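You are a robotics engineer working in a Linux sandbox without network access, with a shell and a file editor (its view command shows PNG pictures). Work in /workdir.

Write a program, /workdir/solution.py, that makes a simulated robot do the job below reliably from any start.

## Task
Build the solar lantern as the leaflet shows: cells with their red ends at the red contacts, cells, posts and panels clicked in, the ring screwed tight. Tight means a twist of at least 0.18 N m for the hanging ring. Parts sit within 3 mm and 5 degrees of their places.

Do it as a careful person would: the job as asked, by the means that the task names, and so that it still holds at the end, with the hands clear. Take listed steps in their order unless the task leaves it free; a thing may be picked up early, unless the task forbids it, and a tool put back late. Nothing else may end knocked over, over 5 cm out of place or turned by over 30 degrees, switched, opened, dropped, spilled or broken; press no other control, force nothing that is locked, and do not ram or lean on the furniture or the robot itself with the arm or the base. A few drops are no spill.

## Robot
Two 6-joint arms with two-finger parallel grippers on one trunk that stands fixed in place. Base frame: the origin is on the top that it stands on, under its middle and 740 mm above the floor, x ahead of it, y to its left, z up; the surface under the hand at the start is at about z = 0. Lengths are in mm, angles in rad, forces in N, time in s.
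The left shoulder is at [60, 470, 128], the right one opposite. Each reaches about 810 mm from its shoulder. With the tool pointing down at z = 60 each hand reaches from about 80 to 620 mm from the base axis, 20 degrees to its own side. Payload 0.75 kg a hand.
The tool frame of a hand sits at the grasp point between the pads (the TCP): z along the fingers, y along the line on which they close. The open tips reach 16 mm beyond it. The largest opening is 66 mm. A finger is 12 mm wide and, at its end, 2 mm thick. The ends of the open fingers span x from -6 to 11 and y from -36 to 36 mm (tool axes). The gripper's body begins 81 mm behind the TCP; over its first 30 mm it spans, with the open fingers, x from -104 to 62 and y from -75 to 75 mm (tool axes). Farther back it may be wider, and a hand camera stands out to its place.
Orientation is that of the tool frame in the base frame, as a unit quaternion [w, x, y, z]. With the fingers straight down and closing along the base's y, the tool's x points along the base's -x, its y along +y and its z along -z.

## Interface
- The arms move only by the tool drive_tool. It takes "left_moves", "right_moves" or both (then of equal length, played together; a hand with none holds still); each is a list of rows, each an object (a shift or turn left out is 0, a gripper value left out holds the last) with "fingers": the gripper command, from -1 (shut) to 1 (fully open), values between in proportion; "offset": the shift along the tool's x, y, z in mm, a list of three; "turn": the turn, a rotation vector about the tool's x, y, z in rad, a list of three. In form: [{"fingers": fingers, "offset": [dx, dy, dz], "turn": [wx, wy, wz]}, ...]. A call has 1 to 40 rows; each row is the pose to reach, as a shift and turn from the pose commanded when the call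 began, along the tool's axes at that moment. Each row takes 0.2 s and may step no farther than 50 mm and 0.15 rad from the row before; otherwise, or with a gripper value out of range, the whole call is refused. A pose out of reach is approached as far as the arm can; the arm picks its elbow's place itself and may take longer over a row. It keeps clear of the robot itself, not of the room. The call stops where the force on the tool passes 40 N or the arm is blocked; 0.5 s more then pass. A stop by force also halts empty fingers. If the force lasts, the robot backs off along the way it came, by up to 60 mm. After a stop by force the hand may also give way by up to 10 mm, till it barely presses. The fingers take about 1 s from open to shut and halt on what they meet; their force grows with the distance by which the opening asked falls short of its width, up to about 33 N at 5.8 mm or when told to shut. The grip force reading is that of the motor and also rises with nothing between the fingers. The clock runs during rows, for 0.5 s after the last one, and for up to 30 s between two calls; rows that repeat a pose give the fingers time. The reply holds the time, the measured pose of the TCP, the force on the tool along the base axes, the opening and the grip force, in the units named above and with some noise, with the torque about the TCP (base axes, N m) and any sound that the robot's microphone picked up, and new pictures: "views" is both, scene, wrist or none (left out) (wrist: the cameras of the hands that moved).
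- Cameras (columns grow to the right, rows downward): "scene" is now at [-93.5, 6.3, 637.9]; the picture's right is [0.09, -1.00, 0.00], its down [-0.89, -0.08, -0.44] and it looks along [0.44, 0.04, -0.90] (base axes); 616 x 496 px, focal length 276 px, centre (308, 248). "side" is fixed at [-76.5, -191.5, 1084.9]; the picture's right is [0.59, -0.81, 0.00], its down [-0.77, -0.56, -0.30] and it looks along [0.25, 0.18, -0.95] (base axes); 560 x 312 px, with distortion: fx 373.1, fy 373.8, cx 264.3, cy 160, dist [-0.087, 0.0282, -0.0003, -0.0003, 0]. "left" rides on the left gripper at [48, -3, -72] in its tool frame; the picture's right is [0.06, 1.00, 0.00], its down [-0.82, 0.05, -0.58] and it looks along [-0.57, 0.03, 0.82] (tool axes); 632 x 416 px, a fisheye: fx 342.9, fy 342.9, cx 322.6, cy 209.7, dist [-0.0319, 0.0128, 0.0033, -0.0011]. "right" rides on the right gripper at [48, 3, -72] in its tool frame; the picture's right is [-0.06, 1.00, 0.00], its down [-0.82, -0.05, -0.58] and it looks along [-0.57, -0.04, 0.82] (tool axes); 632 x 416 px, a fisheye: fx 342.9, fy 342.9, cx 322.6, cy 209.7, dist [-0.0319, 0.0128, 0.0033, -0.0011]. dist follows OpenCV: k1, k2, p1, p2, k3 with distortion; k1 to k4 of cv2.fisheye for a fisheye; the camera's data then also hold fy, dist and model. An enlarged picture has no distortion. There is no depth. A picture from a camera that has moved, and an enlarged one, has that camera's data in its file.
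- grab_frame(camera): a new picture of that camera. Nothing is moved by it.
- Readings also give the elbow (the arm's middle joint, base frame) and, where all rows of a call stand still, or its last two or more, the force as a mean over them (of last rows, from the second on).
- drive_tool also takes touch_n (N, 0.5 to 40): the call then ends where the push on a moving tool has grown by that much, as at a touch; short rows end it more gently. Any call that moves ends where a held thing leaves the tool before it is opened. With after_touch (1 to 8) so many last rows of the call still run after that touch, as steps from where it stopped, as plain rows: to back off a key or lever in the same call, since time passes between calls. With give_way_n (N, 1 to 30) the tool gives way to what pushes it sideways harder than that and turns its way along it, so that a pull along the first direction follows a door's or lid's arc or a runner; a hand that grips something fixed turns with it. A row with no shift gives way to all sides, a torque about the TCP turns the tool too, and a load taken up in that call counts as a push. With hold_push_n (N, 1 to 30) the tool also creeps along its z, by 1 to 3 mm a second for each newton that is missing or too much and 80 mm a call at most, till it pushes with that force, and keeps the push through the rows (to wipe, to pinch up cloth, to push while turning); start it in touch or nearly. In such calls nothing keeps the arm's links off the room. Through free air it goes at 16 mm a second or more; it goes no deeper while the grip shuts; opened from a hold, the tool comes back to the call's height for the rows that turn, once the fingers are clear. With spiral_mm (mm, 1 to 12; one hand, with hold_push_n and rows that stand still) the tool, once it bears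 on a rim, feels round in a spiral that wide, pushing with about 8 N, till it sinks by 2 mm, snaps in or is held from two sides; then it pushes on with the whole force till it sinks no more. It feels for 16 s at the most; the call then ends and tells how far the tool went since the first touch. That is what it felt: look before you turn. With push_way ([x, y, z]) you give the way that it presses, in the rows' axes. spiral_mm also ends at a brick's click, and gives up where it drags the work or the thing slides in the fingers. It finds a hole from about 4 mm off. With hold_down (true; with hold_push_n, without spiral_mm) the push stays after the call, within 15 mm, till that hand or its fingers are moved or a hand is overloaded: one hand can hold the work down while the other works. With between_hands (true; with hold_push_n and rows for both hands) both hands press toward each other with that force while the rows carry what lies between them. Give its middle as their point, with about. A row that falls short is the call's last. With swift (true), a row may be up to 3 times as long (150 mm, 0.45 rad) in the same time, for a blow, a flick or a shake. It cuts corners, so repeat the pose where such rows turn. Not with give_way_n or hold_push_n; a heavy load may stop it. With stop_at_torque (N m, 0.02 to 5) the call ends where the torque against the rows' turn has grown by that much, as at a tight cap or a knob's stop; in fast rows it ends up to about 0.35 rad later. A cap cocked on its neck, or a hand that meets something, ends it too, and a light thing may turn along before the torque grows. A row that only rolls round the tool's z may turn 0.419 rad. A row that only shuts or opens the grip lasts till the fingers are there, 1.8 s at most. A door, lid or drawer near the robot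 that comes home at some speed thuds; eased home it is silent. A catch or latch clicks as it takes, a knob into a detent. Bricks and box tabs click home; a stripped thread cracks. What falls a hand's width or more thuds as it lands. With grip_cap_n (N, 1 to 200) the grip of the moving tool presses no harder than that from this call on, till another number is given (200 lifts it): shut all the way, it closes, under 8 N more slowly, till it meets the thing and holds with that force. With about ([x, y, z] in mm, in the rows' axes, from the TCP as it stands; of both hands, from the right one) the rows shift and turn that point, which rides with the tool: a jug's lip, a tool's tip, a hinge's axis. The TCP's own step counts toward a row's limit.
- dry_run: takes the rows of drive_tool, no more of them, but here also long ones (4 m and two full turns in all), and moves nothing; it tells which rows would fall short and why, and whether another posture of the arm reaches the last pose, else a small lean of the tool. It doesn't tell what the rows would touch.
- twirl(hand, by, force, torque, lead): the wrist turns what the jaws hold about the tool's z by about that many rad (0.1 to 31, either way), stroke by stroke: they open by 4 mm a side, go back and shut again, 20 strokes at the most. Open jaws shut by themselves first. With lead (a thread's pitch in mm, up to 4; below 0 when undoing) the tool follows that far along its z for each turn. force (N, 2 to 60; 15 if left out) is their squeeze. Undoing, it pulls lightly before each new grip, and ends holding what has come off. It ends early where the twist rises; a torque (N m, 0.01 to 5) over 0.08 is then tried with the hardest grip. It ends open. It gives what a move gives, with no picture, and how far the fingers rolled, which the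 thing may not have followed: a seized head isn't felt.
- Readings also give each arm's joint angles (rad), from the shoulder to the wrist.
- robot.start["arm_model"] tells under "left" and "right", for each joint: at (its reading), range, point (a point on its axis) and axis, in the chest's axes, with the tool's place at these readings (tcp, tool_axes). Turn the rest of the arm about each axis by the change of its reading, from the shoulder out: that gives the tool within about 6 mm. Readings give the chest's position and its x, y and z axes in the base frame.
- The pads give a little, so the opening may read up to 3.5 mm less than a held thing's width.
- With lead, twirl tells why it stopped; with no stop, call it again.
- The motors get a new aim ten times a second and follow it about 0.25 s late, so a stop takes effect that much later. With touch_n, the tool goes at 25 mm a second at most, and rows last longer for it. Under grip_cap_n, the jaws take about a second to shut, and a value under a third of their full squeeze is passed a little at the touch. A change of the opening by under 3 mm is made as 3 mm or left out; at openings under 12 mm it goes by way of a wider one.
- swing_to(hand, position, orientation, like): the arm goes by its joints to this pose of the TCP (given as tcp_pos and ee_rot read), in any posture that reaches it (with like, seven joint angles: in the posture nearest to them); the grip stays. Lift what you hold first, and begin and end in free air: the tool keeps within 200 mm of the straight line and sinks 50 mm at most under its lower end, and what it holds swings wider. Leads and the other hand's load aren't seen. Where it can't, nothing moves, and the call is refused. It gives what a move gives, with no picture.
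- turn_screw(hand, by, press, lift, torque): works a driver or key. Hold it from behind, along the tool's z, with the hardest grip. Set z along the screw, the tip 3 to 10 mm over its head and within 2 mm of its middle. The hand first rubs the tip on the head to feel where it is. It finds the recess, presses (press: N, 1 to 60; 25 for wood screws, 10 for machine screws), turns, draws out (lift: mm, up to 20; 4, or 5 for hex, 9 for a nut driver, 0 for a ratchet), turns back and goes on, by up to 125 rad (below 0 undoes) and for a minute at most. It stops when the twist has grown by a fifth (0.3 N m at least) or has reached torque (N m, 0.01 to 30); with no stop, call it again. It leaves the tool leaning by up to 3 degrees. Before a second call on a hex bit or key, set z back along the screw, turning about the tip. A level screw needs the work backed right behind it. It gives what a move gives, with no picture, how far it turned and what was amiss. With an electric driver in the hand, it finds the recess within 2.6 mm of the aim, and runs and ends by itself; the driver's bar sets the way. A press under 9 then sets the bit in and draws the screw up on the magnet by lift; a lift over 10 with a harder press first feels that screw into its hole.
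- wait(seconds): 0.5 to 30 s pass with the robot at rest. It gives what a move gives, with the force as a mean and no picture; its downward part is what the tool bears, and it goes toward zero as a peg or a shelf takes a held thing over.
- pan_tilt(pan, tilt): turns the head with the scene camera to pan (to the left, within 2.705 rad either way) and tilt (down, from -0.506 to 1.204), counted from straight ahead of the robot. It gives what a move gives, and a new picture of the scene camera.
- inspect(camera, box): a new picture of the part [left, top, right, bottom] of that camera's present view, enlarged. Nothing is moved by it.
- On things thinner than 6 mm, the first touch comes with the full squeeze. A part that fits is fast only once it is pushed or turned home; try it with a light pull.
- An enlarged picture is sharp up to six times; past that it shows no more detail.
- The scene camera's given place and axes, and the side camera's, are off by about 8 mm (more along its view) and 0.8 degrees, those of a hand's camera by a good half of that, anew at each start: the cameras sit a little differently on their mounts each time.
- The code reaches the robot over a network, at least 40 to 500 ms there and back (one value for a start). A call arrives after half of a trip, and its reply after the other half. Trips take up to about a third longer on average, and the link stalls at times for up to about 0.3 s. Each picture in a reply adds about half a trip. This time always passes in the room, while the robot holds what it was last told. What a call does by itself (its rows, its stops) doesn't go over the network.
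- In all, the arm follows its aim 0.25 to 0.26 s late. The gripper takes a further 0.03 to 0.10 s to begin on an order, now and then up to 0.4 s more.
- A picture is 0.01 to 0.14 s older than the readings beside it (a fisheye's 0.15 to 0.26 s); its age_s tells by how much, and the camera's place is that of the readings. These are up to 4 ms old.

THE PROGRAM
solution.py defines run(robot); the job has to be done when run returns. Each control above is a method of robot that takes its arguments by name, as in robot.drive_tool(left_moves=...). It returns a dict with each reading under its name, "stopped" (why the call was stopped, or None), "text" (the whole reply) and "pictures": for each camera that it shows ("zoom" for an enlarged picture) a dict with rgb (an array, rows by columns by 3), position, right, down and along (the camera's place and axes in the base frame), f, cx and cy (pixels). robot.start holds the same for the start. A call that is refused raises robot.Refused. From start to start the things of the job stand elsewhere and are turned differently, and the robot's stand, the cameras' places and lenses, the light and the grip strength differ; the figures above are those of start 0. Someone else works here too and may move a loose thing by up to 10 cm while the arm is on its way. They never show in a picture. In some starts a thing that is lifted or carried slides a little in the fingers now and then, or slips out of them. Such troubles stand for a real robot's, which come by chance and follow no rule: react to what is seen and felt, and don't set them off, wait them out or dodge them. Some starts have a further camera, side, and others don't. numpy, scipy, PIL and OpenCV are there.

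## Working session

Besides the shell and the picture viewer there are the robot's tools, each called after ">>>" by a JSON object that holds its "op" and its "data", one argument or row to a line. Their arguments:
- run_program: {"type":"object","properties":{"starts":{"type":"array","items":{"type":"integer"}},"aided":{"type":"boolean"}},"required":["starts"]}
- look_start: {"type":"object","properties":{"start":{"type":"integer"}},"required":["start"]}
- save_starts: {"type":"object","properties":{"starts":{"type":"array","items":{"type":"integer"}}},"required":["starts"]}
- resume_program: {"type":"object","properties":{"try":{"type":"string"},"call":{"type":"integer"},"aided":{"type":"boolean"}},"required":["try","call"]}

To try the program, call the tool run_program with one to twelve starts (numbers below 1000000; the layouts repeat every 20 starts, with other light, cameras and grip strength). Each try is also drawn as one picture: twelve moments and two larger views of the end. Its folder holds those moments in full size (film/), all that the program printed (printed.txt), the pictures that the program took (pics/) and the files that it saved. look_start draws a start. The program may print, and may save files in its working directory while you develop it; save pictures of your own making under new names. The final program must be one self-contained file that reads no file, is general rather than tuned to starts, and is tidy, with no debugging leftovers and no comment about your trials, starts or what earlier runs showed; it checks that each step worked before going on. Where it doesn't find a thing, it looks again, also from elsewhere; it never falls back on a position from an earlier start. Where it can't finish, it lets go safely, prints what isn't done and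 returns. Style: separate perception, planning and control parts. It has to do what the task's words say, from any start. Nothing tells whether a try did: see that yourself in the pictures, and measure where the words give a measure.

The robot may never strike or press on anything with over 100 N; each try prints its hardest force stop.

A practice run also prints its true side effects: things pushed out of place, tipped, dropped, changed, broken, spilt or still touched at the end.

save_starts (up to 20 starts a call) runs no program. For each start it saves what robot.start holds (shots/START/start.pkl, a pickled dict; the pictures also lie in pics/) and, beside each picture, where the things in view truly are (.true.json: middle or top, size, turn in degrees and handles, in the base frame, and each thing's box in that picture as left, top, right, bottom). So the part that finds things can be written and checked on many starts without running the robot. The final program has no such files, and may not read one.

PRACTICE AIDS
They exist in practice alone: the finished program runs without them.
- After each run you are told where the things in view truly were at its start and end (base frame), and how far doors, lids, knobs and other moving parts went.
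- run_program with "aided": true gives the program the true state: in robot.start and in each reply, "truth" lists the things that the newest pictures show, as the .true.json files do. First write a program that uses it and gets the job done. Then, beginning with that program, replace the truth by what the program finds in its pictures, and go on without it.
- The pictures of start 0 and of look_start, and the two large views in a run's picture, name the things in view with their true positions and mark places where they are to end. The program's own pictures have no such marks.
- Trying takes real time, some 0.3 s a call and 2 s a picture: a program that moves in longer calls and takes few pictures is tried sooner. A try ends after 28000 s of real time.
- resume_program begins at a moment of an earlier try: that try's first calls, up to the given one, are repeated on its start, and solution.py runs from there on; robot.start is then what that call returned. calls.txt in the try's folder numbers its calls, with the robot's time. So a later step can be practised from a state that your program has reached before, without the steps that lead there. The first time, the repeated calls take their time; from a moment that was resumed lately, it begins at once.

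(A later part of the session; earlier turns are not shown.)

>>> {"op": "run_program", "data": {
  "starts": [85,86,87,88,89,90,91,92,93,94,95,96],
  "aided": true
}}

```text
start 85: the program ran to its end; ended at 1187 s after 676 calls; force stops 0; side effects: none; picture: runs/045_start85/film.png
truly, at the start (base frame, mm): lantern base middle [196.0, 21.0, 80.0], turned -101.0 degrees; lantern deck middle [105.0, -210.0, 22.0], turned -90.0 degrees; led column middle [255.0, -330.0, 36.0], turned -90.0 degrees; mirror cone middle [195.0, -330.0, 15.0], turned -90.0 degrees; wide frosted pane middle [220.0, 337.0, 50.0], turned -91.0 degrees; narrow frosted pane middle [218.0, 227.0, 50.0], turned -91.0 degrees; wide frosted pane middle [280.0, 336.0, 50.0], turned -91.0 degrees; narrow frosted pane middle [278.0, 226.0, 50.0], turned -91.0 degrees; lantern roof middle [230.0, -210.0, 20.0], turned -90.0 degrees; red seal middle [130.0, -330.0, 12.0], turned -90.0 degrees; lantern cell middle [58.0, 341.0, 20.0], turned -91.0 degrees; lantern cell middle [56.0, 231.0, 20.0], turned -91.0 degrees; corner post middle [139.0, 359.0, 55.0], turned -91.0 degrees; corner post middle [138.0, 309.0, 55.0], turned -91.0 degrees; corner post middle [137.0, 259.0, 55.0], turned -91.0 degrees; corner post middle [136.0, 209.0, 55.0], turned -91.0 degrees
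truly, at the end (base frame, mm): lantern base middle [196.0, 20.0, 80.0], turned -101.0 degrees; lantern deck middle [197.0, 20.0, 38.0], turned -101.0 degrees; led column middle [198.0, 20.0, 80.0], turned 79.0 degrees; mirror cone middle [198.0, 20.0, 115.0], turned -78.0 degrees; wide frosted pane middle [162.0, 27.0, 82.0], turned -101.0 degrees; narrow frosted pane middle [258.0, 148.0, 13.0], turned -41.0 degrees; wide frosted pane middle [233.0, 12.0, 82.0], turned -101.0 degrees; narrow frosted pane middle [189.0, -25.0, 82.0], turned -11.0 degrees; lantern roof middle [229.0, -210.0, 20.0], turned -90.0 degrees; red seal middle [130.0, -330.0, 12.0], turned -90.0 degrees; lantern cell middle [177.0, 24.0, 16.0], turned -100.0 degrees; lantern cell middle [218.0, 16.0, 16.0], turned -101.0 degrees; corner post middle [171.0, 72.0, 78.0], turned -102.0 degrees; corner post middle [242.0, 58.0, 78.0], turned -101.0 degrees; corner post middle [153.0, -18.0, 78.0], turned -102.0 degrees; corner post middle [224.0, -32.0, 78.0], turned -101.0 degrees
Step 2: the cell slipped out of the fingers.
Step 5: the mirror cone slipped out of the fingers.
Step 13: the narrow pane slipped out of the fingers.
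done 12 unheard 0

start 86: the program ran to its end; ended at 1098 s after 723 calls; force stops 0; side effects: none; picture: runs/045_start86/film.png
truly, at the start (base frame, mm): lantern base middle [217.0, 59.0, 80.0], turned -81.0 degrees; lantern deck middle [105.0, -210.0, 22.0], turned -90.0 degrees; led column middle [255.0, -330.0, 36.0], turned -90.0 degrees; mirror cone middle [195.0, -330.0, 15.0], turned -90.0 degrees; wide frosted pane middle [204.0, 338.0, 50.0], turned -90.0 degrees; narrow frosted pane middle [203.0, 228.0, 50.0], turned -90.0 degrees; wide frosted pane middle [264.0, 338.0, 50.0], turned -90.0 degrees; narrow frosted pane middle [263.0, 228.0, 50.0], turned -90.0 degrees; lantern roof middle [230.0, -210.0, 20.0], turned -90.0 degrees; red seal middle [130.0, -330.0, 12.0], turned -90.0 degrees; lantern cell middle [42.0, 338.0, 20.0], turned -90.0 degrees; lantern cell middle [42.0, 228.0, 20.0], turned -90.0 degrees; corner post middle [122.0, 358.0, 55.0], turned -90.0 degrees; corner post middle [122.0, 308.0, 55.0], turned -90.0 degrees; corner post middle [122.0, 258.0, 55.0], turned -90.0 degrees; corner post middle [122.0, 208.0, 55.0], turned -90.0 degrees
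truly, at the end (base frame, mm): lantern base middle [199.0, 29.0, 80.0], turned -76.0 degrees; lantern deck middle [200.0, 30.0, 38.0], turned 104.0 degrees; led column middle [200.0, 31.0, 80.0], turned 59.0 degrees; mirror cone middle [200.0, 30.0, 115.0], turned 108.0 degrees; wide frosted pane middle [235.0, 40.0, 82.0], turned -76.0 degrees; narrow frosted pane middle [205.0, 225.0, 57.0], turned -89.0 degrees; wide frosted pane middle [165.0, 22.0, 82.0], turned -76.0 degrees; narrow frosted pane middle [212.0, -14.0, 82.0], turned 14.0 degrees; lantern roof middle [230.0, -210.0, 20.0], turned -90.0 degrees; red seal middle [130.0, -330.0, 12.0], turned -90.0 degrees; lantern cell middle [179.0, 24.0, 16.0], turned -75.0 degrees; lantern cell middle [220.0, 35.0, 16.0], turned -76.0 degrees; corner post middle [154.0, 66.0, 78.0], turned -76.0 degrees; corner post middle [223.0, 84.0, 78.0], turned -76.0 degrees; corner post middle [177.0, -23.0, 78.0], turned -76.0 degrees; corner post middle [246.0, -5.0, 78.0], turned -75.0 degrees
Step 1: the left arm's sightings don't agree.
Step 5: the mirror cone slipped out of the fingers.
Step 13: the narrow pane slipped out of the fingers.
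Step 13: there is no way to take the narrow pane to its seat.
Step 13: there is no way to take the narrow pane to its seat.
Step 13: there is no way to take the narrow pane to its seat.
Step 13: there is no way to take the narrow pane to its seat.
Step 13: there is no way to take the narrow pane to its seat.
Step 13: there is no way to take the narrow pane to its seat.
Step 13: there is no way to take the narrow pane to its seat.
Step 13: there is no way to take the narrow pane to its seat.
Step 13: there is no way to take the narrow pane to its seat.
done 12 unheard 0

start 87: the program ran to its end; ended at 855 s after 504 calls; force stops 0; side effects: none; picture: runs/045_start87/film.png
truly, at the start (base frame, mm): lantern base middle [212.0, -13.0, 80.0], turned -73.0 degrees; lantern deck middle [105.0, -210.0, 22.0], turned -90.0 degrees; led column middle [255.0, -330.0, 36.0], turned -90.0 degrees; mirror cone middle [195.0, -330.0, 15.0], turned -90.0 degrees; wide frosted pane middle [206.0, 340.0, 50.0], turned -88.0 degrees; narrow frosted pane middle [211.0, 230.0, 50.0], turned -88.0 degrees; wide frosted pane middle [266.0, 343.0, 50.0], turned -88.0 degrees; narrow frosted pane middle [270.0, 233.0, 50.0], turned -88.0 degrees; lantern roof middle [230.0, -210.0, 20.0], turned -90.0 degrees; red seal middle [130.0, -330.0, 12.0], turned -90.0 degrees; lantern cell middle [45.0, 333.0, 20.0], turned -88.0 degrees; lantern cell middle [49.0, 223.0, 20.0], turned -88.0 degrees; corner post middle [124.0, 357.0, 55.0], turned -88.0 degrees; corner post middle [126.0, 307.0, 55.0], turned -88.0 degrees; corner post middle [128.0, 257.0, 55.0], turned -88.0 degrees; corner post middle [130.0, 207.0, 55.0], turned -88.0 degrees
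truly, at the end (base frame, mm): lantern base middle [206.0, 22.0, 80.0], turned -75.0 degrees; lantern deck middle [207.0, 22.0, 38.0], turned 105.0 degrees; led column middle [206.0, 22.0, 80.0], turned 150.0 degrees; mirror cone middle [260.0, -78.0, 7.0], turned 110.0 degrees; wide frosted pane middle [206.0, 340.0, 50.0], turned -88.0 degrees; narrow frosted pane middle [211.0, 230.0, 50.0], turned -88.0 degrees; wide frosted pane middle [266.0, 343.0, 50.0], turned -88.0 degrees; narrow frosted pane middle [271.0, 233.0, 50.0], turned -88.0 degrees; lantern roof middle [230.0, -210.0, 20.0], turned -90.0 degrees; red seal middle [130.0, -330.0, 12.0], turned -90.0 degrees; lantern cell middle [187.0, 17.0, 15.0], turned -75.0 degrees; lantern cell middle [227.0, 27.0, 16.0], turned -75.0 degrees; corner post middle [124.0, 357.0, 55.0], turned -88.0 degrees; corner post middle [126.0, 307.0, 55.0], turned -88.0 degrees; corner post middle [128.0, 257.0, 55.0], turned -88.0 degrees; corner post middle [130.0, 207.0, 55.0], turned -88.0 degrees
Step 2: the cell slipped out of the fingers.
Step 5: the mirror cone slipped out of the fingers.
Step 5: there is no way to take the mirror cone to its seat.
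Step 5: there is no way to take the mirror cone to its seat.
Step 5: there is no way to take the mirror cone to its seat.
Step 5: there is no way to take the mirror cone to its seat.
Step 5: there is no way to take the mirror cone to its seat.
Step 5: there is no way to take the mirror cone to its seat.
Step 5: there is no way to take the mirror cone to its seat.
Step 5: there is no way to take the mirror cone to its seat.
Step 5: there is no way to take the mirror cone to its seat.
done 4 unheard 0

start 88: the program ran to its end; ended at 860 s after 499 calls; force stops 0; side effects: none; picture: runs/045_start88/film.png
truly, at the start (base frame, mm): lantern base middle [219.0, 30.0, 80.0], turned -106.0 degrees; lantern deck middle [105.0, -210.0, 22.0], turned -90.0 degrees; led column middle [255.0, -330.0, 36.0], turned -90.0 degrees; mirror cone middle [195.0, -330.0, 15.0], turned -90.0 degrees; wide frosted pane middle [225.0, 343.0, 50.0], turned -89.0 degrees; narrow frosted pane middle [227.0, 233.0, 50.0], turned -89.0 degrees; wide frosted pane middle [285.0, 344.0, 50.0], turned -89.0 degrees; narrow frosted pane middle [287.0, 234.0, 50.0], turned -89.0 degrees; lantern roof middle [230.0, -210.0, 20.0], turned -90.0 degrees; red seal middle [130.0, -330.0, 12.0], turned -90.0 degrees; lantern cell middle [63.0, 339.0, 20.0], turned -89.0 degrees; lantern cell middle [66.0, 229.0, 20.0], turned -89.0 degrees; corner post middle [143.0, 361.0, 55.0], turned -89.0 degrees; corner post middle [144.0, 311.0, 55.0], turned -89.0 degrees; corner post middle [145.0, 261.0, 55.0], turned -89.0 degrees; corner post middle [146.0, 211.0, 55.0], turned -89.0 degrees
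truly, at the end (base frame, mm): lantern base middle [201.0, 29.0, 80.0], turned -107.0 degrees; lantern deck middle [202.0, 28.0, 38.0], turned -107.0 degrees; led column middle [202.0, 28.0, 80.0], turned 73.0 degrees; mirror cone middle [228.0, -244.0, 28.0], turned -35.0 degrees; wide frosted pane middle [225.0, 343.0, 50.0], turned -89.0 degrees; narrow frosted pane middle [227.0, 233.0, 50.0], turned -89.0 degrees; wide frosted pane middle [285.0, 344.0, 50.0], turned -89.0 degrees; narrow frosted pane middle [287.0, 234.0, 50.0], turned -89.0 degrees; lantern roof middle [230.0, -210.0, 20.0], turned -90.0 degrees; red seal middle [130.0, -330.0, 12.0], turned -90.0 degrees; lantern cell middle [182.0, 34.0, 15.0], turned -107.0 degrees; lantern cell middle [222.0, 22.0, 15.0], turned -107.0 degrees; corner post middle [143.0, 361.0, 55.0], turned -89.0 degrees; corner post middle [144.0, 311.0, 55.0], turned -89.0 degrees; corner post middle [145.0, 261.0, 55.0], turned -89.0 degrees; corner post middle [146.0, 211.0, 55.0], turned -89.0 degrees
Step 1: the cell slipped out of the fingers.
Step 5: the mirror cone slipped out of the fingers.
Step 5: the mirror cone is not where it was seen.
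Step 5: the mirror cone is not where it was seen.
Step 5: the mirror cone is not where it was seen.
Step 5: the mirror cone is not where it was seen.
Step 5: the mirror cone is not where it was seen.
Step 5: the mirror cone is not where it was seen.
Step 5: the mirror cone is not where it was seen.
Step 5: the mirror cone is not where it was seen.
Step 5: the mirror cone is not where it was seen.
done 4 unheard 0

start 89: the program ran to its end; ended at 444 s after 222 calls; force stops 0; side effects: none; picture: runs/045_start89/film.png
truly, at the start (base frame, mm): lantern base middle [212.0, -13.0, 80.0], turned -76.0 degrees; lantern deck middle [105.0, -210.0, 22.0], turned -90.0 degrees; led column middle [255.0, -330.0, 36.0], turned -90.0 degrees; mirror cone middle [195.0, -330.0, 15.0], turned -90.0 degrees; wide frosted pane middle [211.0, 338.0, 50.0], turned -86.0 degrees; narrow frosted pane middle [219.0, 228.0, 50.0], turned -86.0 degrees; wide frosted pane middle [271.0, 342.0, 50.0], turned -86.0 degrees; narrow frosted pane middle [279.0, 233.0, 50.0], turned -86.0 degrees; lantern roof middle [230.0, -210.0, 20.0], turned -90.0 degrees; red seal middle [130.0, -330.0, 12.0], turned -90.0 degrees; lantern cell middle [50.0, 327.0, 20.0], turned -86.0 degrees; lantern cell middle [58.0, 217.0, 20.0], turned -86.0 degrees; corner post middle [129.0, 352.0, 55.0], turned -86.0 degrees; corner post middle [132.0, 302.0, 55.0], turned -86.0 degrees; corner post middle [136.0, 252.0, 55.0], turned -86.0 degrees; corner post middle [139.0, 203.0, 55.0], turned -86.0 degrees
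truly, at the end (base frame, mm): lantern base middle [98.0, -96.0, 85.0], turned 10.0 degrees; lantern deck middle [107.0, -210.0, 22.0], turned -88.0 degrees; led column middle [255.0, -330.0, 36.0], turned -90.0 degrees; mirror cone middle [195.0, -330.0, 15.0], turned -90.0 degrees; wide frosted pane middle [212.0, 338.0, 50.0], turned -86.0 degrees; narrow frosted pane middle [219.0, 228.0, 50.0], turned -86.0 degrees; wide frosted pane middle [272.0, 342.0, 50.0], turned -86.0 degrees; narrow frosted pane middle [279.0, 233.0, 50.0], turned -86.0 degrees; lantern roof middle [230.0, -210.0, 20.0], turned -90.0 degrees; red seal middle [130.0, -330.0, 12.0], turned -90.0 degrees; lantern cell middle [69.0, 222.0, 18.0], turned -116.0 degrees; lantern cell middle [94.0, -80.0, 18.0], turned 9.0 degrees; corner post middle [129.0, 352.0, 55.0], turned -86.0 degrees; corner post middle [132.0, 302.0, 55.0], turned -86.0 degrees; corner post middle [136.0, 252.0, 55.0], turned -86.0 degrees; corner post middle [139.0, 203.0, 55.0], turned -86.0 degrees
Step 2: the cell slipped out of the fingers.
Step 2: the lantern is not where it was seen.
Step 2: the lantern is not in sight.
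Step 2: the lantern is not in sight.
Step 2: the lantern is not in sight.
Step 2: the lantern is not in sight.
Step 2: the lantern is not in sight.
Step 2: the lantern is not in sight.
Step 2: the lantern is not in sight.
Step 2: the lantern is not in sight.
done 1 unheard 0

start 90: the program ran to its end; ended at 549 s after 263 calls; force stops 0; side effects: none; picture: runs/045_start90/film.png
truly, at the start (base frame, mm): lantern base middle [219.0, 53.0, 80.0], turned -53.0 degrees; lantern deck middle [105.0, -210.0, 22.0], turned -90.0 degrees; led column middle [255.0, -330.0, 36.0], turned -90.0 degrees; mirror cone middle [195.0, -330.0, 15.0], turned -90.0 degrees; wide frosted pane middle [224.0, 339.0, 50.0], turned -90.0 degrees; narrow frosted pane middle [224.0, 229.0, 50.0], turned -90.0 degrees; wide frosted pane middle [284.0, 339.0, 50.0], turned -90.0 degrees; narrow frosted pane middle [284.0, 229.0, 50.0], turned -90.0 degrees; lantern roof middle [230.0, -210.0, 20.0], turned -90.0 degrees; red seal middle [130.0, -330.0, 12.0], turned -90.0 degrees; lantern cell middle [62.0, 338.0, 20.0], turned -90.0 degrees; lantern cell middle [63.0, 228.0, 20.0], turned -90.0 degrees; corner post middle [142.0, 358.0, 55.0], turned -90.0 degrees; corner post middle [142.0, 308.0, 55.0], turned -90.0 degrees; corner post middle [143.0, 258.0, 55.0], turned -90.0 degrees; corner post middle [143.0, 208.0, 55.0], turned -90.0 degrees
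truly, at the end (base frame, mm): lantern base middle [79.0, 69.0, 80.0], turned -56.0 degrees; lantern deck middle [105.0, -210.0, 22.0], turned -90.0 degrees; led column middle [255.0, -330.0, 36.0], turned -90.0 degrees; mirror cone middle [195.0, -330.0, 15.0], turned -90.0 degrees; wide frosted pane middle [224.0, 339.0, 50.0], turned -90.0 degrees; narrow frosted pane middle [224.0, 229.0, 50.0], turned -90.0 degrees; wide frosted pane middle [284.0, 339.0, 50.0], turned -90.0 degrees; narrow frosted pane middle [284.0, 229.0, 50.0], turned -90.0 degrees; lantern roof middle [230.0, -210.0, 20.0], turned -90.0 degrees; red seal middle [130.0, -330.0, 12.0], turned -90.0 degrees; lantern cell middle [62.0, 338.0, 20.0], turned -90.0 degrees; lantern cell middle [97.0, 81.0, 15.0], turned -56.0 degrees; corner post middle [142.0, 358.0, 55.0], turned -90.0 degrees; corner post middle [142.0, 308.0, 55.0], turned -90.0 degrees; corner post middle [143.0, 258.0, 55.0], turned -90.0 degrees; corner post middle [143.0, 208.0, 55.0], turned -90.0 degrees
Step 1: the cell doesn't click.
Step 1: there is no way to take the cell to its seat.
Step 1: the lantern is not where it was seen.
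Step 1: the lantern is not in sight.
Step 1: the lantern is not in sight.
Step 1: the lantern is not in sight.
Step 1: the lantern is not in sight.
Step 1: the lantern is not in sight.
Step 1: the lantern is not in sight.
Step 1: the lantern is not in sight.
done 0 unheard 0

start 91: the program ran to its end; ended at 726 s after 445 calls; force stops 0; side effects: none; picture: runs/045_start91/film.png
truly, at the start (base frame, mm): lantern base middle [214.0, -15.0, 80.0], turned -100.0 degrees; lantern deck middle [105.0, -210.0, 22.0], turned -90.0 degrees; led column middle [255.0, -330.0, 36.0], turned -90.0 degrees; mirror cone middle [195.0, -330.0, 15.0], turned -90.0 degrees; wide frosted pane middle [223.0, 336.0, 50.0], turned -86.0 degrees; narrow frosted pane middle [230.0, 226.0, 50.0], turned -86.0 degrees; wide frosted pane middle [282.0, 339.0, 50.0], turned -86.0 degrees; narrow frosted pane middle [289.0, 230.0, 50.0], turned -86.0 degrees; lantern roof middle [230.0, -210.0, 20.0], turned -90.0 degrees; red seal middle [130.0, -330.0, 12.0], turned -90.0 degrees; lantern cell middle [62.0, 325.0, 20.0], turned -86.0 degrees; lantern cell middle [69.0, 216.0, 20.0], turned -86.0 degrees; corner post middle [140.0, 350.0, 55.0], turned -86.0 degrees; corner post middle [143.0, 300.0, 55.0], turned -86.0 degrees; corner post middle [146.0, 251.0, 55.0], turned -86.0 degrees; corner post middle [150.0, 201.0, 55.0], turned -86.0 degrees
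truly, at the end (base frame, mm): lantern base middle [203.0, 25.0, 80.0], turned -99.0 degrees; lantern deck middle [203.0, 25.0, 38.0], turned -99.0 degrees; led column middle [204.0, 26.0, 80.0], turned 81.0 degrees; mirror cone middle [229.0, -174.0, 26.0], turned 6.0 degrees; wide frosted pane middle [223.0, 336.0, 50.0], turned -86.0 degrees; narrow frosted pane middle [230.0, 226.0, 50.0], turned -86.0 degrees; wide frosted pane middle [283.0, 340.0, 50.0], turned -86.0 degrees; narrow frosted pane middle [290.0, 230.0, 50.0], turned -86.0 degrees; lantern roof middle [230.0, -210.0, 20.0], turned -90.0 degrees; red seal middle [130.0, -330.0, 12.0], turned -90.0 degrees; lantern cell middle [183.0, 28.0, 16.0], turned -99.0 degrees; lantern cell middle [225.0, 22.0, 16.0], turned -99.0 degrees; corner post middle [140.0, 350.0, 55.0], turned -86.0 degrees; corner post middle [144.0, 300.0, 55.0], turned -86.0 degrees; corner post middle [147.0, 251.0, 55.0], turned -86.0 degrees; corner post middle [150.0, 201.0, 55.0], turned -86.0 degrees
Step 1: the cell slipped out of the fingers.
Step 2: the cell slipped out of the fingers.
Step 5: the mirror cone slipped out of the fingers.
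Step 5: the mirror cone is not where it was seen.
Step 5: the mirror cone is not where it was seen.
Step 5: the mirror cone is not where it was seen.
Step 5: the mirror cone is not where it was seen.
Step 5: the mirror cone is not where it was seen.
Step 5: the mirror cone is not where it was seen.
Step 5: the mirror cone is not where it was seen.
Step 5: the mirror cone is not where it was seen.
Step 5: the mirror cone is not where it was seen.
done 4 unheard 0

start 92: the program ran to its end; ended at 1381 s after 707 calls; force stops 0; side effects: none; picture: runs/045_start92/film.png
truly, at the start (base frame, mm): lantern base middle [235.0, 43.0, 80.0], turned -105.0 degrees; lantern deck middle [105.0, -210.0, 22.0], turned -90.0 degrees; led column middle [255.0, -330.0, 36.0], turned -90.0 degrees; mirror cone middle [195.0, -330.0, 15.0], turned -90.0 degrees; wide frosted pane middle [198.0, 338.0, 50.0], turned -89.0 degrees; narrow frosted pane middle [199.0, 228.0, 50.0], turned -89.0 degrees; wide frosted pane middle [258.0, 339.0, 50.0], turned -89.0 degrees; narrow frosted pane middle [259.0, 229.0, 50.0], turned -89.0 degrees; lantern roof middle [230.0, -210.0, 20.0], turned -90.0 degrees; red seal middle [130.0, -330.0, 12.0], turned -90.0 degrees; lantern cell middle [36.0, 336.0, 20.0], turned -89.0 degrees; lantern cell middle [38.0, 226.0, 20.0], turned -89.0 degrees; corner post middle [116.0, 357.0, 55.0], turned -89.0 degrees; corner post middle [117.0, 307.0, 55.0], turned -89.0 degrees; corner post middle [118.0, 257.0, 55.0], turned -89.0 degrees; corner post middle [118.0, 207.0, 55.0], turned -89.0 degrees
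truly, at the end (base frame, mm): lantern base middle [204.0, 26.0, 80.0], turned -105.0 degrees; lantern deck middle [205.0, 26.0, 38.0], turned -105.0 degrees; led column middle [205.0, 26.0, 80.0], turned 165.0 degrees; mirror cone middle [205.0, 26.0, 115.0], turned -136.0 degrees; wide frosted pane middle [239.0, 17.0, 82.0], turned -105.0 degrees; narrow frosted pane middle [193.0, -18.0, 82.0], turned -15.0 degrees; wide frosted pane middle [170.0, 36.0, 82.0], turned -105.0 degrees; narrow frosted pane middle [310.0, 219.0, 7.0], turned -89.0 degrees; lantern roof middle [230.0, -210.0, 20.0], turned -90.0 degrees; red seal middle [130.0, -330.0, 12.0], turned -90.0 degrees; lantern cell middle [184.0, 31.0, 16.0], turned -105.0 degrees; lantern cell middle [225.0, 20.0, 16.0], turned -105.0 degrees; corner post middle [182.0, 80.0, 78.0], turned -105.0 degrees; corner post middle [251.0, 61.0, 78.0], turned -105.0 degrees; corner post middle [158.0, -9.0, 78.0], turned -105.0 degrees; corner post middle [228.0, -28.0, 78.0], turned -105.0 degrees
Step 2: the cell slipped out of the fingers.
Step 5: the mirror cone slipped out of the fingers.
Step 5: the mirror cone is not where it was seen.
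Step 13: the narrow pane slipped out of the fingers.
done 12 unheard 0

start 93: the program ran to its end; ended at 1362 s after 915 calls; force stops 0; side effects: none; picture: runs/045_start93/film.png
truly, at the start (base frame, mm): lantern base middle [201.0, 8.0, 80.0], turned -106.0 degrees; lantern deck middle [105.0, -210.0, 22.0], turned -90.0 degrees; led column middle [255.0, -330.0, 36.0], turned -90.0 degrees; mirror cone middle [195.0, -330.0, 15.0], turned -90.0 degrees; wide frosted pane middle [208.0, 335.0, 50.0], turned -87.0 degrees; narrow frosted pane middle [213.0, 225.0, 50.0], turned -87.0 degrees; wide frosted pane middle [268.0, 338.0, 50.0], turned -87.0 degrees; narrow frosted pane middle [273.0, 228.0, 50.0], turned -87.0 degrees; lantern roof middle [230.0, -210.0, 20.0], turned -90.0 degrees; red seal middle [130.0, -330.0, 12.0], turned -90.0 degrees; lantern cell middle [47.0, 327.0, 20.0], turned -87.0 degrees; lantern cell middle [52.0, 217.0, 20.0], turned -87.0 degrees; corner post middle [126.0, 351.0, 55.0], turned -87.0 degrees; corner post middle [128.0, 301.0, 55.0], turned -87.0 degrees; corner post middle [131.0, 251.0, 55.0], turned -87.0 degrees; corner post middle [133.0, 201.0, 55.0], turned -87.0 degrees
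truly, at the end (base frame, mm): lantern base middle [203.0, 26.0, 80.0], turned -109.0 degrees; lantern deck middle [204.0, 27.0, 38.0], turned -109.0 degrees; led column middle [204.0, 27.0, 80.0], turned 160.0 degrees; mirror cone middle [204.0, 26.0, 115.0], turned 175.0 degrees; wide frosted pane middle [238.0, 16.0, 82.0], turned -108.0 degrees; narrow frosted pane middle [212.0, 228.0, 50.0], turned -88.0 degrees; wide frosted pane middle [170.0, 39.0, 82.0], turned -109.0 degrees; narrow frosted pane middle [189.0, -17.0, 82.0], turned -19.0 degrees; lantern roof middle [229.0, -211.0, 20.0], turned -90.0 degrees; red seal middle [130.0, -330.0, 12.0], turned -90.0 degrees; lantern cell middle [184.0, 33.0, 15.0], turned -109.0 degrees; lantern cell middle [224.0, 19.0, 16.0], turned -108.0 degrees; corner post middle [185.0, 82.0, 78.0], turned -109.0 degrees; corner post middle [253.0, 59.0, 78.0], turned -109.0 degrees; corner post middle [155.0, -5.0, 78.0], turned -109.0 degrees; corner post middle [223.0, -28.0, 78.0], turned -19.0 degrees
Step 2: the cell slipped out of the fingers.
Step 2: there is no way to take the cell to its seat.
Step 2: the cell doesn't enter.
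Step 2: the arm was at the end of its reach.
Step 2: the cell doesn't enter.
Step 2: the cell doesn't enter.
Step 2: the cell is not where it was seen.
Step 5: the mirror cone slipped out of the fingers.
Step 12: the narrow pane slipped out of the fingers.
done 12 unheard 0

start 94: the program ran to its end; ended at 812 s after 475 calls; force stops 0; side effects: none; picture: runs/045_start94/film.png
truly, at the start (base frame, mm): lantern base middle [211.0, 7.0, 80.0], turned -71.0 degrees; lantern deck middle [105.0, -210.0, 22.0], turned -90.0 degrees; led column middle [255.0, -330.0, 36.0], turned -90.0 degrees; mirror cone middle [195.0, -330.0, 15.0], turned -90.0 degrees; wide frosted pane middle [196.0, 340.0, 50.0], turned -89.0 degrees; narrow frosted pane middle [197.0, 230.0, 50.0], turned -89.0 degrees; wide frosted pane middle [256.0, 341.0, 50.0], turned -89.0 degrees; narrow frosted pane middle [257.0, 231.0, 50.0], turned -89.0 degrees; lantern roof middle [230.0, -210.0, 20.0], turned -90.0 degrees; red seal middle [130.0, -330.0, 12.0], turned -90.0 degrees; lantern cell middle [34.0, 338.0, 20.0], turned -89.0 degrees; lantern cell middle [36.0, 228.0, 20.0], turned -89.0 degrees; corner post middle [114.0, 359.0, 55.0], turned -89.0 degrees; corner post middle [115.0, 309.0, 55.0], turned -89.0 degrees; corner post middle [115.0, 259.0, 55.0], turned -89.0 degrees; corner post middle [116.0, 209.0, 55.0], turned -89.0 degrees
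truly, at the end (base frame, mm): lantern base middle [198.0, 32.0, 80.0], turned -70.0 degrees; lantern deck middle [200.0, 33.0, 38.0], turned 110.0 degrees; led column middle [200.0, 33.0, 80.0], turned 64.0 degrees; mirror cone middle [230.0, -207.0, 38.0], turned -18.0 degrees; wide frosted pane middle [196.0, 340.0, 50.0], turned -89.0 degrees; narrow frosted pane middle [197.0, 230.0, 50.0], turned -89.0 degrees; wide frosted pane middle [256.0, 341.0, 50.0], turned -89.0 degrees; narrow frosted pane middle [257.0, 231.0, 50.0], turned -89.0 degrees; lantern roof middle [230.0, -210.0, 20.0], turned -90.0 degrees; red seal middle [130.0, -330.0, 12.0], turned -90.0 degrees; lantern cell middle [179.0, 26.0, 15.0], turned -70.0 degrees; lantern cell middle [219.0, 40.0, 15.0], turned -70.0 degrees; corner post middle [114.0, 359.0, 55.0], turned -89.0 degrees; corner post middle [115.0, 309.0, 55.0], turned -89.0 degrees; corner post middle [115.0, 259.0, 55.0], turned -89.0 degrees; corner post middle [116.0, 209.0, 55.0], turned -89.0 degrees
Step 1: the cell slipped out of the fingers.
Step 4: the LED column sticks.
Step 5: the mirror cone slipped out of the fingers.
Step 5: the mirror cone is not where it was seen.
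Step 5: the mirror cone is not where it was seen.
Step 5: the mirror cone is not where it was seen.
Step 5: the mirror cone is not where it was seen.
Step 5: the mirror cone is not where it was seen.
Step 5: the mirror cone is not where it was seen.
Step 5: the mirror cone is not where it was seen.
Step 5: the mirror cone is not where it was seen.
Step 5: the mirror cone is not where it was seen.
done 4 unheard 0

start 95: the program ran to its end; ended at 1005 s after 684 calls; force stops 0; side effects: none; picture: runs/045_start95/film.png
truly, at the start (base frame, mm): lantern base middle [192.0, 44.0, 80.0], turned -107.0 degrees; lantern deck middle [105.0, -210.0, 22.0], turned -90.0 degrees; led column middle [255.0, -330.0, 36.0], turned -90.0 degrees; mirror cone middle [195.0, -330.0, 15.0], turned -90.0 degrees; wide frosted pane middle [205.0, 338.0, 50.0], turned -91.0 degrees; narrow frosted pane middle [203.0, 228.0, 50.0], turned -91.0 degrees; wide frosted pane middle [265.0, 336.0, 50.0], turned -91.0 degrees; narrow frosted pane middle [263.0, 226.0, 50.0], turned -91.0 degrees; lantern roof middle [230.0, -210.0, 20.0], turned -90.0 degrees; red seal middle [130.0, -330.0, 12.0], turned -90.0 degrees; lantern cell middle [44.0, 342.0, 20.0], turned -91.0 degrees; lantern cell middle [41.0, 232.0, 20.0], turned -91.0 degrees; corner post middle [125.0, 360.0, 55.0], turned -91.0 degrees; corner post middle [123.0, 310.0, 55.0], turned -91.0 degrees; corner post middle [122.0, 260.0, 55.0], turned -91.0 degrees; corner post middle [121.0, 210.0, 55.0], turned -91.0 degrees
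truly, at the end (base frame, mm): lantern base middle [202.0, 26.0, 80.0], turned -107.0 degrees; lantern deck middle [202.0, 27.0, 38.0], turned -107.0 degrees; led column middle [203.0, 27.0, 80.0], turned 163.0 degrees; mirror cone middle [203.0, 27.0, 115.0], turned -130.0 degrees; wide frosted pane middle [168.0, 38.0, 82.0], turned -108.0 degrees; narrow frosted pane middle [281.0, 151.0, 8.0], turned -160.0 degrees; wide frosted pane middle [237.0, 16.0, 82.0], turned -108.0 degrees; narrow frosted pane middle [189.0, -17.0, 82.0], turned -18.0 degrees; lantern roof middle [230.0, -210.0, 20.0], turned -90.0 degrees; red seal middle [130.0, -330.0, 12.0], turned -90.0 degrees; lantern cell middle [183.0, 32.0, 16.0], turned -108.0 degrees; lantern cell middle [223.0, 20.0, 16.0], turned -108.0 degrees; corner post middle [182.0, 82.0, 78.0], turned -107.0 degrees; corner post middle [251.0, 60.0, 78.0], turned -107.0 degrees; corner post middle [154.0, -6.0, 78.0], turned -107.0 degrees; corner post middle [223.0, -28.0, 78.0], turned -108.0 degrees
Step 2: the cell slipped out of the fingers.
Step 5: the mirror cone slipped out of the fingers.
Step 13: the narrow pane slipped out of the fingers.
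done 12 unheard 0

start 96: the program ran to its end; ended at 1215 s after 805 calls; force stops 0; side effects: none; picture: runs/045_start96/film.png
truly, at the start (base frame, mm): lantern base middle [233.0, 6.0, 80.0], turned -106.0 degrees; lantern deck middle [105.0, -210.0, 22.0], turned -90.0 degrees; led column middle [255.0, -330.0, 36.0], turned -90.0 degrees; mirror cone middle [195.0, -330.0, 15.0], turned -90.0 degrees; wide frosted pane middle [200.0, 332.0, 50.0], turned -89.0 degrees; narrow frosted pane middle [201.0, 222.0, 50.0], turned -89.0 degrees; wide frosted pane middle [260.0, 333.0, 50.0], turned -89.0 degrees; narrow frosted pane middle [261.0, 223.0, 50.0], turned -89.0 degrees; lantern roof middle [230.0, -210.0, 20.0], turned -90.0 degrees; red seal middle [130.0, -330.0, 12.0], turned -90.0 degrees; lantern cell middle [39.0, 330.0, 20.0], turned -89.0 degrees; lantern cell middle [40.0, 220.0, 20.0], turned -89.0 degrees; corner post middle [119.0, 351.0, 55.0], turned -89.0 degrees; corner post middle [119.0, 301.0, 55.0], turned -89.0 degrees; corner post middle [120.0, 251.0, 55.0], turned -89.0 degrees; corner post middle [120.0, 201.0, 55.0], turned -89.0 degrees
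truly, at the end (base frame, mm): lantern base middle [205.0, 24.0, 80.0], turned -106.0 degrees; lantern deck middle [206.0, 24.0, 38.0], turned -106.0 degrees; led column middle [206.0, 25.0, 80.0], turned 75.0 degrees; mirror cone middle [206.0, 24.0, 115.0], turned 5.0 degrees; wide frosted pane middle [240.0, 15.0, 82.0], turned -106.0 degrees; narrow frosted pane middle [193.0, -19.0, 82.0], turned -15.0 degrees; wide frosted pane middle [171.0, 34.0, 82.0], turned -106.0 degrees; narrow frosted pane middle [218.0, 69.0, 82.0], turned -15.0 degrees; lantern roof middle [230.0, -211.0, 20.0], turned -90.0 degrees; red seal middle [130.0, -330.0, 12.0], turned -90.0 degrees; lantern cell middle [186.0, 30.0, 15.0], turned -106.0 degrees; lantern cell middle [226.0, 18.0, 15.0], turned -106.0 degrees; corner post middle [183.0, 78.0, 78.0], turned -106.0 degrees; corner post middle [253.0, 59.0, 78.0], turned -105.0 degrees; corner post middle [158.0, -10.0, 78.0], turned -106.0 degrees; corner post middle [228.0, -29.0, 78.0], turned -16.0 degrees
Step 1: the left arm's sightings don't agree.
Step 2: the cell slipped out of the fingers.
Step 3: the deck slipped out of the fingers.
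Step 5: the mirror cone slipped out of the fingers.
Step 13: the narrow pane slipped out of the fingers.
done 13 unheard 0
```

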